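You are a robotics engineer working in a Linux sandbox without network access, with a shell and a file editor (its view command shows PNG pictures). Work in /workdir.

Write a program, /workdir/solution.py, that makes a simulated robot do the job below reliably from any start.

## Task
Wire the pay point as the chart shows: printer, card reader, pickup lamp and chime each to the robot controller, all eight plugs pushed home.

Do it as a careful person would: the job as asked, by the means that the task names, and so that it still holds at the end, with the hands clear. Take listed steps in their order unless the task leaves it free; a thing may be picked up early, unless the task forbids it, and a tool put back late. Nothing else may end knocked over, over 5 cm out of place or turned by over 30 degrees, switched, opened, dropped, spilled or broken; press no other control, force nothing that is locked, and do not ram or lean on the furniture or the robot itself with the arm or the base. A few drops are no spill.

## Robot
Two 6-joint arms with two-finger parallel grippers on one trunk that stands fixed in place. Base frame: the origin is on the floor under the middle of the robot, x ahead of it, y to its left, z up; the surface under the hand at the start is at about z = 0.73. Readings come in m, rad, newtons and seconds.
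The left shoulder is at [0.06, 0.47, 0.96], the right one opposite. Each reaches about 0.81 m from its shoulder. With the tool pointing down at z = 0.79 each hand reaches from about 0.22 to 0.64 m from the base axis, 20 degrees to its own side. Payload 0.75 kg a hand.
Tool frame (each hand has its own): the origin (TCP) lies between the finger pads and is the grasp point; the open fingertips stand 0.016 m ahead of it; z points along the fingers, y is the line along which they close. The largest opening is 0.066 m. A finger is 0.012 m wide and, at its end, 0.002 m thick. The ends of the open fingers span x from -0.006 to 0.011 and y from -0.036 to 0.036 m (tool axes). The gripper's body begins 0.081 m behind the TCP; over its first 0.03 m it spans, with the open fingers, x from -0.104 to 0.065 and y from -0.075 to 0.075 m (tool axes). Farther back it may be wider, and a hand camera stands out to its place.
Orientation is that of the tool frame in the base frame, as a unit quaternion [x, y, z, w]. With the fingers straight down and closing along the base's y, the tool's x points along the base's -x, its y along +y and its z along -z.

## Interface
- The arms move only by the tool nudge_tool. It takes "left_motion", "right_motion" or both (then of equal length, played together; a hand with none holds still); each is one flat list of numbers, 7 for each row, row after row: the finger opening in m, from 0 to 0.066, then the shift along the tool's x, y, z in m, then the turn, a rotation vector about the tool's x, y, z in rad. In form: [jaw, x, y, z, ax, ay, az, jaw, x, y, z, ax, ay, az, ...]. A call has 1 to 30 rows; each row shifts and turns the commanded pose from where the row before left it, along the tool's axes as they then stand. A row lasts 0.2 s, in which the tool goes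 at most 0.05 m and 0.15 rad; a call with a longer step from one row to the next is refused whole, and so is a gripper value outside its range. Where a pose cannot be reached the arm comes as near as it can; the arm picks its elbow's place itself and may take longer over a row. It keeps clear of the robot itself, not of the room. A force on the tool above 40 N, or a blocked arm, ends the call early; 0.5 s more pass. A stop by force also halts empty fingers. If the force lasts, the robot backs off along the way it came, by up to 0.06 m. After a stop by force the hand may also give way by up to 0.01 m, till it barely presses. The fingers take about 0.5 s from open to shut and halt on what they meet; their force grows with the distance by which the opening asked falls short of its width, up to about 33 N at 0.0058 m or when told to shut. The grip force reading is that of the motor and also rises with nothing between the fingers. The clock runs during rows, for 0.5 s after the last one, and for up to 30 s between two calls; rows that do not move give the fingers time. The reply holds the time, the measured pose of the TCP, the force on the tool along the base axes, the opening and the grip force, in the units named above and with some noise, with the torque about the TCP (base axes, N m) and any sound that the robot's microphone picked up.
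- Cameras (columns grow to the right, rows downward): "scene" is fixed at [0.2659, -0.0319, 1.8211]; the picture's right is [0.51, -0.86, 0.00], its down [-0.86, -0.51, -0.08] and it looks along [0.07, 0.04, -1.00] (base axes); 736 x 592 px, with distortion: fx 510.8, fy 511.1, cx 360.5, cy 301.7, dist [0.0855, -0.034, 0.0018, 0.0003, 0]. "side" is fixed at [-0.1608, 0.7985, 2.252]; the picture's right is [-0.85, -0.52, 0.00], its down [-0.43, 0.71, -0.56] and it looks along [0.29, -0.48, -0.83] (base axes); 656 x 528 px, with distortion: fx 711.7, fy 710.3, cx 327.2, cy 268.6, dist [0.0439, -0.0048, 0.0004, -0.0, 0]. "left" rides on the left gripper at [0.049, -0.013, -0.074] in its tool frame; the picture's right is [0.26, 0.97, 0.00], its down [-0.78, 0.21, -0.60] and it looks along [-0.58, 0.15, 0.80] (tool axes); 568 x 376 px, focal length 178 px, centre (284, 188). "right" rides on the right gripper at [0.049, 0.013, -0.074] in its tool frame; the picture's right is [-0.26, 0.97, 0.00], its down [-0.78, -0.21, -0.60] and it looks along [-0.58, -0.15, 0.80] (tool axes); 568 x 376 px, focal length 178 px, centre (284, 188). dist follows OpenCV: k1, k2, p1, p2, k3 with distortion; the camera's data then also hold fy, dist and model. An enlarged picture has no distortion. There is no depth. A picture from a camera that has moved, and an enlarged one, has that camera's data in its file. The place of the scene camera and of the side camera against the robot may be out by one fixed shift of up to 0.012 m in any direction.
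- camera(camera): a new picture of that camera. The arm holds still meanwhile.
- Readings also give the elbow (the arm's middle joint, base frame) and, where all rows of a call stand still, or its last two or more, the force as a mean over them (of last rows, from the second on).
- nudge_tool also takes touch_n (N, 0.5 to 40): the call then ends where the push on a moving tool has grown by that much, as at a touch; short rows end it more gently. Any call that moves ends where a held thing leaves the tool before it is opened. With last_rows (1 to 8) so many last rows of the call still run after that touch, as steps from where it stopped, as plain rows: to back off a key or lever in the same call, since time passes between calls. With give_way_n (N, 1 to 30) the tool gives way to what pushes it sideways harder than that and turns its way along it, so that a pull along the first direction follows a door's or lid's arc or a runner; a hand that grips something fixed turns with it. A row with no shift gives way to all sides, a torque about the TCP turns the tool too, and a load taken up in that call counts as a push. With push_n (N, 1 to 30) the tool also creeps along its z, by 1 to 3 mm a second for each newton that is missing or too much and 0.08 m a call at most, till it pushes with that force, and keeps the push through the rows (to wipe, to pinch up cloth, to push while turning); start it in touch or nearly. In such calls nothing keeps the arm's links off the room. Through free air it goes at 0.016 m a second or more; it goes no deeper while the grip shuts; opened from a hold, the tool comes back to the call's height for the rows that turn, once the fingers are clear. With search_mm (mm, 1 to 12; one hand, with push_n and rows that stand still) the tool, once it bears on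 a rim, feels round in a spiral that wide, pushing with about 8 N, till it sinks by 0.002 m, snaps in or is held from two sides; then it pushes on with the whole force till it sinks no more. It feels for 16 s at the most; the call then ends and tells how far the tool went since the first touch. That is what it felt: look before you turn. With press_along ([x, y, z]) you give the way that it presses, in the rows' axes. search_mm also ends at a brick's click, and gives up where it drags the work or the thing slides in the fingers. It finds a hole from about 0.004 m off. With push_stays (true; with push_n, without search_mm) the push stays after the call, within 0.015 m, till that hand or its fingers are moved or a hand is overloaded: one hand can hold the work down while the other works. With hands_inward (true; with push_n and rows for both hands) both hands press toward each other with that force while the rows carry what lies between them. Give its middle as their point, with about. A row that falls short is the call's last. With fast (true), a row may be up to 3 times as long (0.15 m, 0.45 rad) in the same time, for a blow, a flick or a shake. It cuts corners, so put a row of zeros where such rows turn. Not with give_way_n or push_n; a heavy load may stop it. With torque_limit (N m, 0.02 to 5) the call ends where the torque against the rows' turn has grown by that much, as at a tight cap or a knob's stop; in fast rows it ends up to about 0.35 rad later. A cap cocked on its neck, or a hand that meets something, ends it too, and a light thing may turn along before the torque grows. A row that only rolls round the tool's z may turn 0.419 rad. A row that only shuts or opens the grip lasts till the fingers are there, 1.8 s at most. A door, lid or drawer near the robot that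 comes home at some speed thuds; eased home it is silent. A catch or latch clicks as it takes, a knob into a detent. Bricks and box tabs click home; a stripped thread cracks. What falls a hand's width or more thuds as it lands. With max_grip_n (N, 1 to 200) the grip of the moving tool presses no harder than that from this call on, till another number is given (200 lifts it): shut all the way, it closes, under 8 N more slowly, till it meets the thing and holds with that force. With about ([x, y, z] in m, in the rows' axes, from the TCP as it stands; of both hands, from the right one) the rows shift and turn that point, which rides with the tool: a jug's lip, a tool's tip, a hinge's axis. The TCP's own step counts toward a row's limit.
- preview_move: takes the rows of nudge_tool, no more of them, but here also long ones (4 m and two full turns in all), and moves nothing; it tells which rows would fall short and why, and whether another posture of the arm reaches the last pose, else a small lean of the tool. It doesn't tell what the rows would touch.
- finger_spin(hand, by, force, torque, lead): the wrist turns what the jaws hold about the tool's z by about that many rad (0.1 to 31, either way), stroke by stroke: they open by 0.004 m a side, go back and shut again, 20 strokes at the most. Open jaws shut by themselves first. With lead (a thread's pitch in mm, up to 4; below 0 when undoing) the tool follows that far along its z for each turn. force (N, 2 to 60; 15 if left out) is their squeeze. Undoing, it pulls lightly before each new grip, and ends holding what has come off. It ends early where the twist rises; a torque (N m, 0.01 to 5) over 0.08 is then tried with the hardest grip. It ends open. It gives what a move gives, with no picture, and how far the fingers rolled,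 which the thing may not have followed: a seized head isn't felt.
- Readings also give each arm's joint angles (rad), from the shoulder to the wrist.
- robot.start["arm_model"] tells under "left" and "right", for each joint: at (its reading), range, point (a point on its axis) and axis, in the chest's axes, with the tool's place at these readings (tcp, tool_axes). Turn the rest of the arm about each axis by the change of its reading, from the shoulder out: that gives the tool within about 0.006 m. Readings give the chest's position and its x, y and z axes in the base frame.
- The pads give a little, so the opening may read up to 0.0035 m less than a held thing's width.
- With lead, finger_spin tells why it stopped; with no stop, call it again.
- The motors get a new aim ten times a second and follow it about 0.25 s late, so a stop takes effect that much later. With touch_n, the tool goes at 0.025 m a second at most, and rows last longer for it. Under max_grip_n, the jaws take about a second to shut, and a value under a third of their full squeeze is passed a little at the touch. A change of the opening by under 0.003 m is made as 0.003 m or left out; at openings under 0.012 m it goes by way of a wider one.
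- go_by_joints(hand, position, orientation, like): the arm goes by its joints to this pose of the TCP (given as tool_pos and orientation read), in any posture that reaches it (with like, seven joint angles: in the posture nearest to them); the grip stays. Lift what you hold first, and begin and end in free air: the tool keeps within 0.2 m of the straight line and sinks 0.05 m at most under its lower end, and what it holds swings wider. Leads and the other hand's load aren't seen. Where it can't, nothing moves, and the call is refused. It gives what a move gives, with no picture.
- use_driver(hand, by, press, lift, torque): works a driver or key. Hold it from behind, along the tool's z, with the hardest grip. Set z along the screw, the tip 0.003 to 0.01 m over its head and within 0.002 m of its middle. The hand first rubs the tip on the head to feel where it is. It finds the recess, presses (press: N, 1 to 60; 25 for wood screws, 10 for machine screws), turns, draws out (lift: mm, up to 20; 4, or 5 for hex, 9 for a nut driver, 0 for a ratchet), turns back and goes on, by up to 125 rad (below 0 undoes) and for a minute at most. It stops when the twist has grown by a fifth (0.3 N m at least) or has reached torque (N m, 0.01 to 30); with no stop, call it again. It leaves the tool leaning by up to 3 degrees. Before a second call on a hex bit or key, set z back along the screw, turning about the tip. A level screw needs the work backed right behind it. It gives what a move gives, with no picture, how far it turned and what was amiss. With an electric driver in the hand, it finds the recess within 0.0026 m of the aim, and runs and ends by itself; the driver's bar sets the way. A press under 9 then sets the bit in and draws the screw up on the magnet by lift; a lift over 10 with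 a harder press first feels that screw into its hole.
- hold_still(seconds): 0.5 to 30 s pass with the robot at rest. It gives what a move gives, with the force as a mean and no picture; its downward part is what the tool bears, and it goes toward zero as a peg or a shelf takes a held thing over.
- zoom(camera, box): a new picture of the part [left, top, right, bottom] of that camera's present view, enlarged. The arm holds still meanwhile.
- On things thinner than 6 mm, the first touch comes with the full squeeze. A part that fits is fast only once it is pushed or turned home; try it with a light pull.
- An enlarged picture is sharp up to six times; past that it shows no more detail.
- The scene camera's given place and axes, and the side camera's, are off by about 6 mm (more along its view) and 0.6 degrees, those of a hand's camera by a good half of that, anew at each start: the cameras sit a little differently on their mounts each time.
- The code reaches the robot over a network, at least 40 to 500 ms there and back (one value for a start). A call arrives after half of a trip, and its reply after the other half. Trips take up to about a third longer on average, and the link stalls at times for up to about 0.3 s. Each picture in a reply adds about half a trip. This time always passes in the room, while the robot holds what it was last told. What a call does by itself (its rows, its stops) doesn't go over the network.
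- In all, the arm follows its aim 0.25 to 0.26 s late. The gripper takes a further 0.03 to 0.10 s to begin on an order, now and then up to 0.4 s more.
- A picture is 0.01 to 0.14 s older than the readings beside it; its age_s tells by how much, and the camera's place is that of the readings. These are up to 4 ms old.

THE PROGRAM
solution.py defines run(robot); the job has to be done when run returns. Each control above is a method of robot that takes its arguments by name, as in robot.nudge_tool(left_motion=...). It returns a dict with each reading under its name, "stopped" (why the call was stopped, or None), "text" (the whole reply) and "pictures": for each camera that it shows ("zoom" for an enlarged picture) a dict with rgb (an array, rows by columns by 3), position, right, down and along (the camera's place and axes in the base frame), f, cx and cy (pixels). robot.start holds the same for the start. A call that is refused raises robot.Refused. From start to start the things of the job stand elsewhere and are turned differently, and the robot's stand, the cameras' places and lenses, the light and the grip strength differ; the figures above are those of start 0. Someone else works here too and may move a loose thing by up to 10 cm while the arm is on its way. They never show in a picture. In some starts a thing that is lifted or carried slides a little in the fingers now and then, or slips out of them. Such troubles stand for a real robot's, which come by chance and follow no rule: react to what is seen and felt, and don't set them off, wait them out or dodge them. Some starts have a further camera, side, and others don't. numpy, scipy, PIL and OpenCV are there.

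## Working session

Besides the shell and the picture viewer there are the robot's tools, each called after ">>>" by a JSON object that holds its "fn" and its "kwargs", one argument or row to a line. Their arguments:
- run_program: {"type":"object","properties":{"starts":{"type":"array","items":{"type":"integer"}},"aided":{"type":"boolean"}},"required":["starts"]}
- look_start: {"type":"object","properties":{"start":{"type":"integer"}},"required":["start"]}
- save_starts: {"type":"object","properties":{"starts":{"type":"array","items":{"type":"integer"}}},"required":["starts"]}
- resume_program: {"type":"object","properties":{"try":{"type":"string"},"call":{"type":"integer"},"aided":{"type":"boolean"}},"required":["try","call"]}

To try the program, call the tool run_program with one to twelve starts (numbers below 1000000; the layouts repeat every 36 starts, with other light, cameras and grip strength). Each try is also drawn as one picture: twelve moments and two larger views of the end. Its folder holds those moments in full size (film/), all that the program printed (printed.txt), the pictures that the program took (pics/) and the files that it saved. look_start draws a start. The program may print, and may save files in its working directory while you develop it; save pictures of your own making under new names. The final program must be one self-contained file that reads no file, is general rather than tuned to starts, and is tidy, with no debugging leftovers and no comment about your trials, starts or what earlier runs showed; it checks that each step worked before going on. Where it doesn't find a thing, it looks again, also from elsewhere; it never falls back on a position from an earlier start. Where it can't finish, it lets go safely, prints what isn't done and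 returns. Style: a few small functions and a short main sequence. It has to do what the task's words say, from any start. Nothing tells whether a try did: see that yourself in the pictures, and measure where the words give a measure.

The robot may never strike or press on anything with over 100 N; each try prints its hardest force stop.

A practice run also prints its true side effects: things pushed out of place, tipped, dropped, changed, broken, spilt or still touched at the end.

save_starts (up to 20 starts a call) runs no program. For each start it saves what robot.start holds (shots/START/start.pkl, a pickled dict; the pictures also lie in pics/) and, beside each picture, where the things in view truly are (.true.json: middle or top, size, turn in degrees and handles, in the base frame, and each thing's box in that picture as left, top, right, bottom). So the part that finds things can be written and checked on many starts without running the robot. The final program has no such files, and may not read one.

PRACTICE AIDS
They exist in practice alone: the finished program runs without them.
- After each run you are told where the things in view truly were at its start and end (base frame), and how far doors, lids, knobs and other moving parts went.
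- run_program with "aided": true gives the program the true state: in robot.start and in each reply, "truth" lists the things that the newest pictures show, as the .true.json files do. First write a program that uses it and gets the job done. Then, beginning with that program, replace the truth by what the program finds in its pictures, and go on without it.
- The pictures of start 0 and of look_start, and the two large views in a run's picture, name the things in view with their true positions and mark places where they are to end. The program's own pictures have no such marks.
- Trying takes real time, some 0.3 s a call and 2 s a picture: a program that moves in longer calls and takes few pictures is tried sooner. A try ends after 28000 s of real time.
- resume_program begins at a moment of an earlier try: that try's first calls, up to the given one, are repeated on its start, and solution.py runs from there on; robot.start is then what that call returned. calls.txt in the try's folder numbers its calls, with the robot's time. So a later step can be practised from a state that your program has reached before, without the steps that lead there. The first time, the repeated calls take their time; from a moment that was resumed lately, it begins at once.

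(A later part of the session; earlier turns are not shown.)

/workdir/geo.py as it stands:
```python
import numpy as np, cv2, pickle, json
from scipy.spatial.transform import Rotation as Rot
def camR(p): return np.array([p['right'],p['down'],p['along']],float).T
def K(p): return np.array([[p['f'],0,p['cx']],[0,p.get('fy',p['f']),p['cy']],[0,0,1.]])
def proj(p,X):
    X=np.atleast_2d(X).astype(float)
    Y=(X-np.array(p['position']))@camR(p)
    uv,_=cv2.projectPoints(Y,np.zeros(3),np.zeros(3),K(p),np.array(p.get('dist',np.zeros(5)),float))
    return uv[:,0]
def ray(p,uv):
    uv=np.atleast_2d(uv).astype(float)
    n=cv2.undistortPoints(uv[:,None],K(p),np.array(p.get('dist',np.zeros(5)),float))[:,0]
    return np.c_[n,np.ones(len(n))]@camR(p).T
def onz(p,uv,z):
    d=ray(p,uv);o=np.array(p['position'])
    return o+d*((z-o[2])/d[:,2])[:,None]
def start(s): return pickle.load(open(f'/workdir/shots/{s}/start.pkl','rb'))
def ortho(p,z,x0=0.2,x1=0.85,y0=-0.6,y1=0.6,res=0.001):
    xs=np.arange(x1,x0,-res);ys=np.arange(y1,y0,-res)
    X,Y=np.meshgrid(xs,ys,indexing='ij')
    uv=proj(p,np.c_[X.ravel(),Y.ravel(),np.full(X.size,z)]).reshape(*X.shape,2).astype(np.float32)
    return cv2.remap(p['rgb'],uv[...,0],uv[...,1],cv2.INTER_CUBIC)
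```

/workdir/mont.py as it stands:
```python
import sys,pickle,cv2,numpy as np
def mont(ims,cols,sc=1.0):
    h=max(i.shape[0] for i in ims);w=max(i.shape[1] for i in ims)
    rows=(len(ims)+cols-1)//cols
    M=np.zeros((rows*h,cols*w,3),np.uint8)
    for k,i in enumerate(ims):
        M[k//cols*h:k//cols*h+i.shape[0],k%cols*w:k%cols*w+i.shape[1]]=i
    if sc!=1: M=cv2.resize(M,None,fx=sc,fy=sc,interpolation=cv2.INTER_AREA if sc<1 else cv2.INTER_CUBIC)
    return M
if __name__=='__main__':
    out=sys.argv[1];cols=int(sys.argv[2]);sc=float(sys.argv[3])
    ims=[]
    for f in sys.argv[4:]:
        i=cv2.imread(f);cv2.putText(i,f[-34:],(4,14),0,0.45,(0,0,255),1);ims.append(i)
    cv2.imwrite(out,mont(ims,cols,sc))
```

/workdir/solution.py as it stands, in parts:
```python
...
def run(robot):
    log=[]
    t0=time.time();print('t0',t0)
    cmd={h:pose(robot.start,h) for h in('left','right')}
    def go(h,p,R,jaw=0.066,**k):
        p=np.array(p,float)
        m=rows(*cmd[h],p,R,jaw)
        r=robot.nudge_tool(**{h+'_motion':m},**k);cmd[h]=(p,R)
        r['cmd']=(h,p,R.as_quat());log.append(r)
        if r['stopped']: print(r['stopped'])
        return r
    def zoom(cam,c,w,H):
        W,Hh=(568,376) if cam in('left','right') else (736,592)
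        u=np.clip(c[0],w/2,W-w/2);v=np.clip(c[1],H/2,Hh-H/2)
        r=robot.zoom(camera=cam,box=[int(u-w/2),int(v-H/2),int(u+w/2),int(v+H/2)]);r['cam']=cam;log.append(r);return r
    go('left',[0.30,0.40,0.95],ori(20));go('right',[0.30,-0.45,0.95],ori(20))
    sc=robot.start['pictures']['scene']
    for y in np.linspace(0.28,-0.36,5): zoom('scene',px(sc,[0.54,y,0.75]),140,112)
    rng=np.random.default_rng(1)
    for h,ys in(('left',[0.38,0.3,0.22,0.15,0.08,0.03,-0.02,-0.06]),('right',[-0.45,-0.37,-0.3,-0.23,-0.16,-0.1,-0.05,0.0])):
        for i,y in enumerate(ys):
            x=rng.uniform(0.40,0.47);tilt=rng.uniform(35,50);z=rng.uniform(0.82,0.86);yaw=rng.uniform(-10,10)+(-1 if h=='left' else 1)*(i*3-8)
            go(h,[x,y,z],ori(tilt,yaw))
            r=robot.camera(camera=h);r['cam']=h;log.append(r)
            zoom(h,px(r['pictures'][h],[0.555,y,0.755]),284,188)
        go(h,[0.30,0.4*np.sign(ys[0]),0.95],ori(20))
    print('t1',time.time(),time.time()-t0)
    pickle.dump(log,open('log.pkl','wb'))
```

View /workdir/v/a.png

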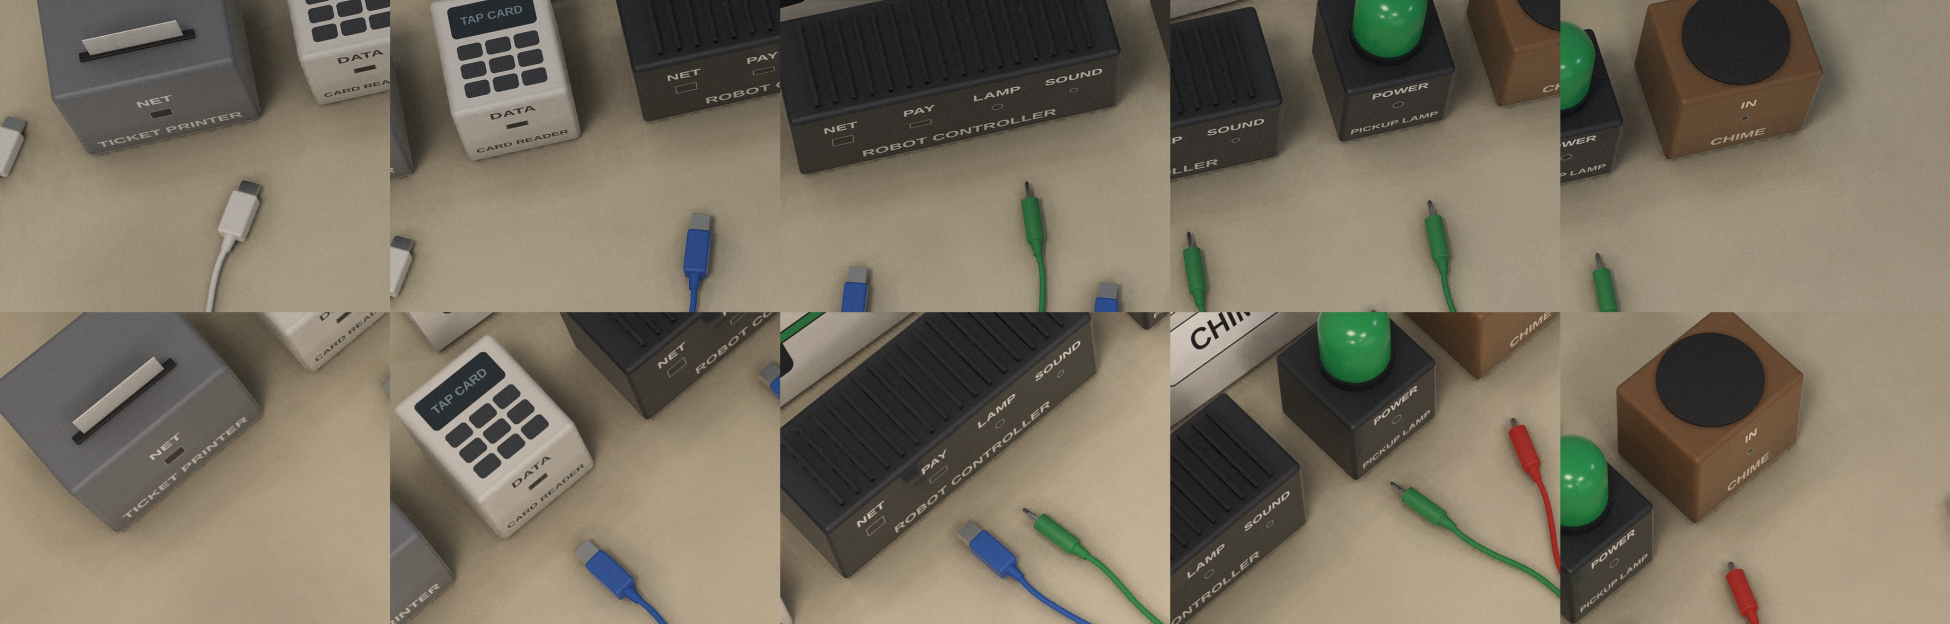

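View /workdir/v/b.png

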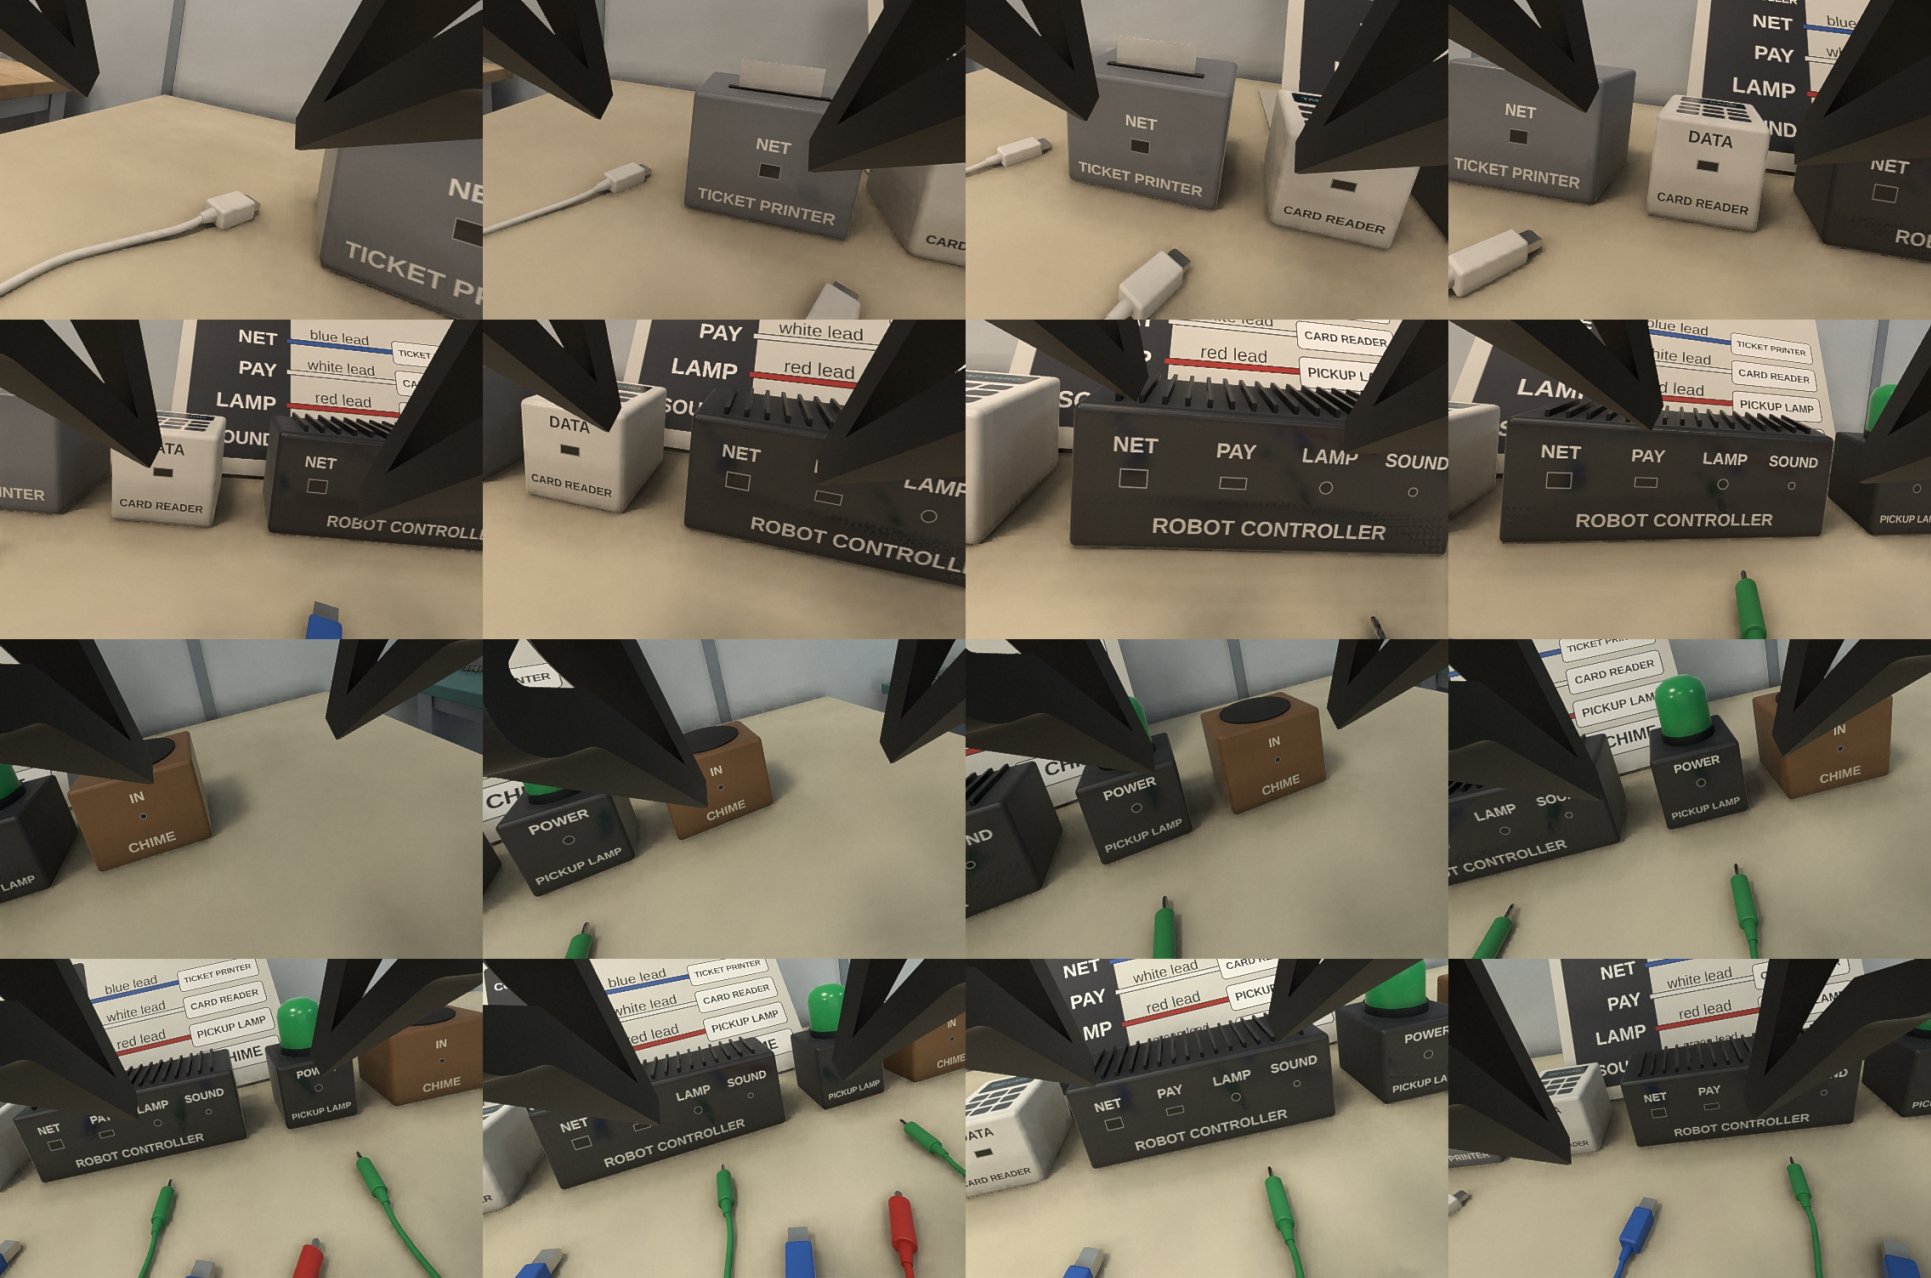

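```bash
cd /workdir; cat > rect1.py <<'E'
from geo import *
from mont import mont
def face(p,X0,y0,y1,z0=0.72,z1=0.82,res=0.0004):
    ys=np.arange(y1,y0,-res);zs=np.arange(z1,z0,-res)
    Z,Y=np.meshgrid(zs,ys,indexing='ij')
    uv=proj(p,np.c_[np.full(Y.size,X0),Y.ravel(),Z.ravel()]).reshape(*Y.shape,2).astype(np.float32)
    m=(uv[...,0]>1)&(uv[...,0]<p['rgb'].shape[1]-2)&(uv[...,1]>1)&(uv[...,1]<p['rgb'].shape[0]-2)
    return cv2.remap(p['rgb'],uv[...,0],uv[...,1],cv2.INTER_CUBIC),m
if __name__=='__main__':
  ims=[]
  for s,X0 in ((24,0.53),(4,0.55),(18,0.55)):
    L=pickle.load(open(f'runs/004_start{s}/log.pkl','rb'))
    acc=0;n=0
    for r in L:
        if r.get('cam')=='scene':
            i,m=face(r['pictures']['zoom'],X0,-0.44,0.36);acc=acc+i*m[...,None].astype(float);n=n+m[...,None]
    o=(acc/np.maximum(n,1)).astype(np.uint8)[...,::-1].copy()
    for z in np.arange(0.73,0.82,0.02): v=int((0.82-z)/0.0004);cv2.line(o,(0,v),(2000,v),(0,0,255),1);cv2.putText(o,f'{z:.2f}',(0,v),0,0.4,(0,0,255))
    for y in np.arange(-0.4,0.36,0.05): u=int((0.36-y)/0.0004);cv2.line(o,(u,230),(u,250),(0,0,255),1);cv2.putText(o,f'{y:.2f}',(u,245),0,0.4,(0,0,255))
    ims.append(o)
  cv2.imwrite('v/a.png',mont(ims,1))
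E
python3 rect1.py
```

```text
(no output)
```

View /workdir/v/a.png

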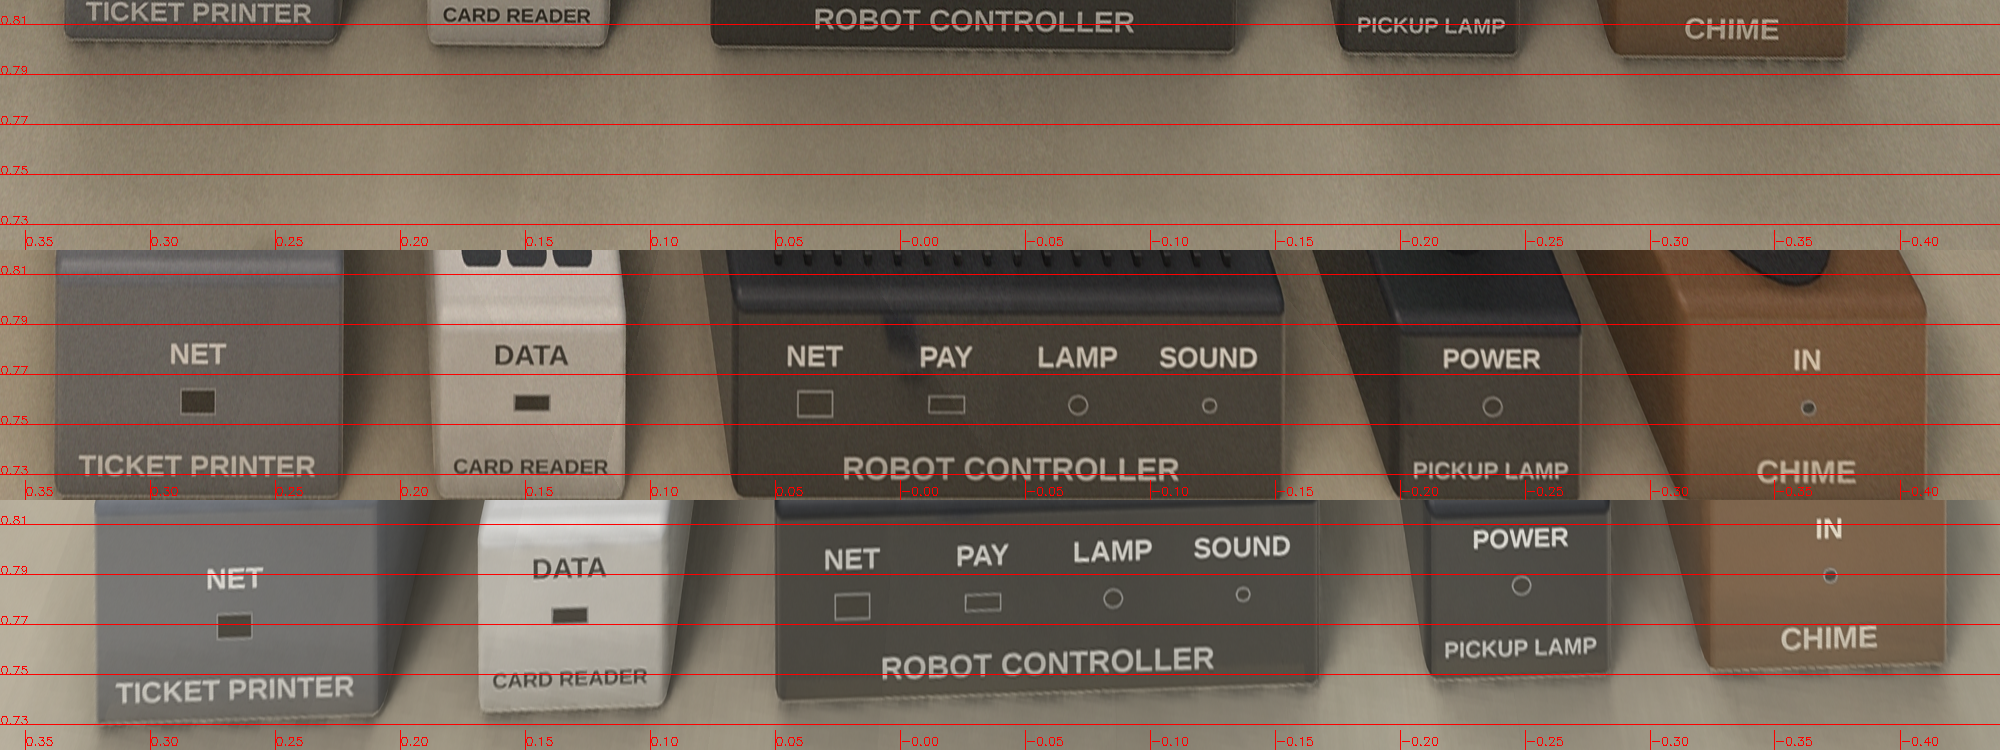

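```bash
cd /workdir; cat > model0.py <<'E'
from rect1 import *
L=pickle.load(open(f'runs/004_start4/log.pkl','rb'))
acc=0;n=0;res=0.0001
X0=0.5462
for r in L:
    if r.get('cam')=='scene':
        i,m=face(r['pictures']['zoom'],X0,-0.44,0.36,res=res);acc=acc+i*m[...,None].astype(float);n=n+m[...,None]
o=(acc/np.maximum(n,1)).astype(np.uint8)
g=o.astype(np.float32).mean(2)
bg=cv2.resize(cv2.medianBlur(cv2.resize(g,None,fx=.25,fy=.25,interpolation=cv2.INTER_AREA).astype(np.uint8),41),g.shape[::-1]).astype(np.float32)
d=g-bg
d[:,1750:2480]*=-1
m=(d>45).astype(np.uint8)
nn,lab,st,ce=cv2.connectedComponentsWithStats(m)
out=o[...,::-1].copy()
B=[]
for k in range(1,nn):
    x,y,w,h,a=st[k]
    if 35<h<125 and a>150 and w<300 and y>300:
        cv2.rectangle(out,(x,y),(x+w,y+h),(0,0,255),2)
        B.append((0.36-(x+w/2)*res,0.82-(y+h/2)*res,w*res,h*res))
B=np.array(B)*1000
np.save('B.npy',B)
np.set_printoptions(precision=1,suppress=True,linewidth=200)
for sel in (B[:,1]>775,B[:,1]<750):
    b=B[sel];b=b[np.argsort(-b[:,0])];print(len(b));print(' '.join(f'{a[0]:.1f}/{a[1]:.1f}/{a[2]:.1f}/{a[3]:.1f}' for a in b))
cv2.imwrite('v/a.png',mont([out[:,:4000],out[:,4000:]],1,0.5))
E
python3 model0.py
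```

```text
bash:  1405 Killed                     python3 model0.py
```

View /workdir/v/a.png

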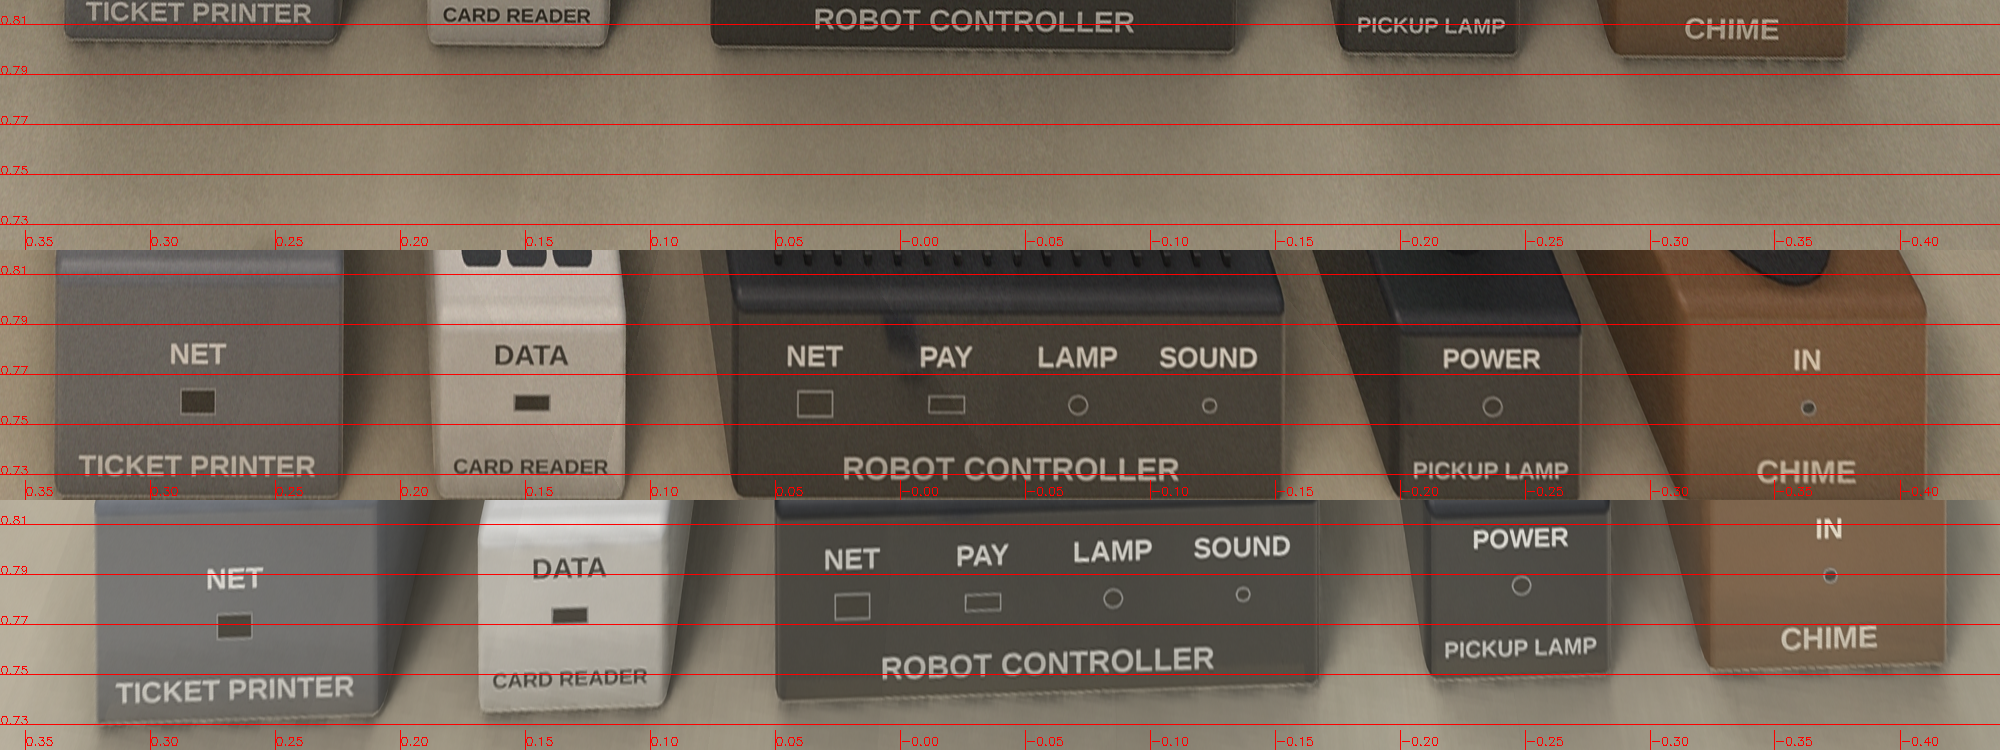

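```bash
cd /workdir; python3 - <<'E'
s=open('geo.py').read()
a=s.index('    uv,_=cv2.projectPoints');b=s.index('def ray')
s=s[:a]+'''    x,y=Y[:,0]/Y[:,2],Y[:,1]/Y[:,2]
    if 'dist' in p:
        k1,k2,p1,p2,k3=p['dist'];r=x*x+y*y;g=1+k1*r+k2*r*r
        x,y=x*g+2*p1*x*y+p2*(r+2*x*x),y*g+p1*(r+2*y*y)+2*p2*x*y
    return np.c_[p['cx']+p['f']*x,p['cy']+p.get('fy',p['f'])*y]
'''+s[b:]
open('geo.py','w').write(s)
E
sed -i 's/astype(float);n=n/astype(np.float32);n=n/' model0.py; python3 model0.py
```

```text
10
-120.8/785.7/6.8/8.4 -128.7/785.8/6.7/8.2 -136.7/785.8/6.9/8.3 -217.3/785.4/6.1/8.0 -224.6/785.3/7.5/8.2 -233.6/785.4/9.8/7.9 -242.0/785.3/6.2/8.0 -249.1/785.2/6.6/7.9 -354.6/784.9/1.9/8.4 -360.3/784.8/6.9/8.3
53
324.6/742.9/6.7/8.0 319.6/743.0/1.7/7.9 314.1/742.8/7.1/8.3 305.6/742.8/6.9/7.9 297.6/742.8/6.4/8.0 290.5/742.8/6.7/8.0 280.0/742.8/6.4/8.0 272.1/742.7/6.8/8.0 266.5/742.7/1.6/8.0 260.8/742.7/6.7/8.0 253.2/742.6/6.7/7.9 245.9/742.6/6.4/8.0 237.9/742.6/6.9/8.0 176.4/742.5/5.1/5.8 170.3/742.5/4.9/5.4 164.2/742.5/4.9/5.4 158.2/742.4/5.0/5.5 149.8/742.4/4.9/5.5 144.0/742.4/4.5/5.6 138.2/742.4/4.9/5.4 132.1/742.3/5.0/5.5 126.3/742.3/4.5/5.5 120.6/742.3/4.9/5.6 20.2/741.8/7.6/9.0 11.1/741.8/8.6/9.2 1.7/741.7/7.6/8.9 -7.5/741.7/8.5/9.1 -16.2/741.7/7.5/8.8 -27.9/741.6/7.9/9.2 -37.1/741.6/8.7/9.2 -46.5/741.5/7.4/8.9 -54.7/741.5/7.5/8.9 -63.0/741.5/7.7/9.0 -72.3/741.4/8.7/9.3 -80.9/741.4/6.4/9.0 -88.7/741.4/6.5/9.0 -96.5/741.3/7.1/9.1 -104.9/741.3/7.6/9.1 -205.0/741.0/5.3/6.7 -209.1/741.0/1.6/6.6 -213.6/740.9/5.8/7.0 -220.2/741.0/5.6/6.7 -226.7/740.9/5.6/6.9 -233.1/740.9/5.3/6.7 -241.2/740.7/4.8/6.7 -247.1/740.8/5.8/6.8 -254.1/740.7/6.6/6.7 -261.1/740.9/5.3/6.7 -342.9/740.4/7.9/9.1 -351.8/740.4/7.4/8.7 -358.1/740.4/1.9/8.6 -364.8/740.3/8.8/8.7 -374.3/740.3/7.0/8.8
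```

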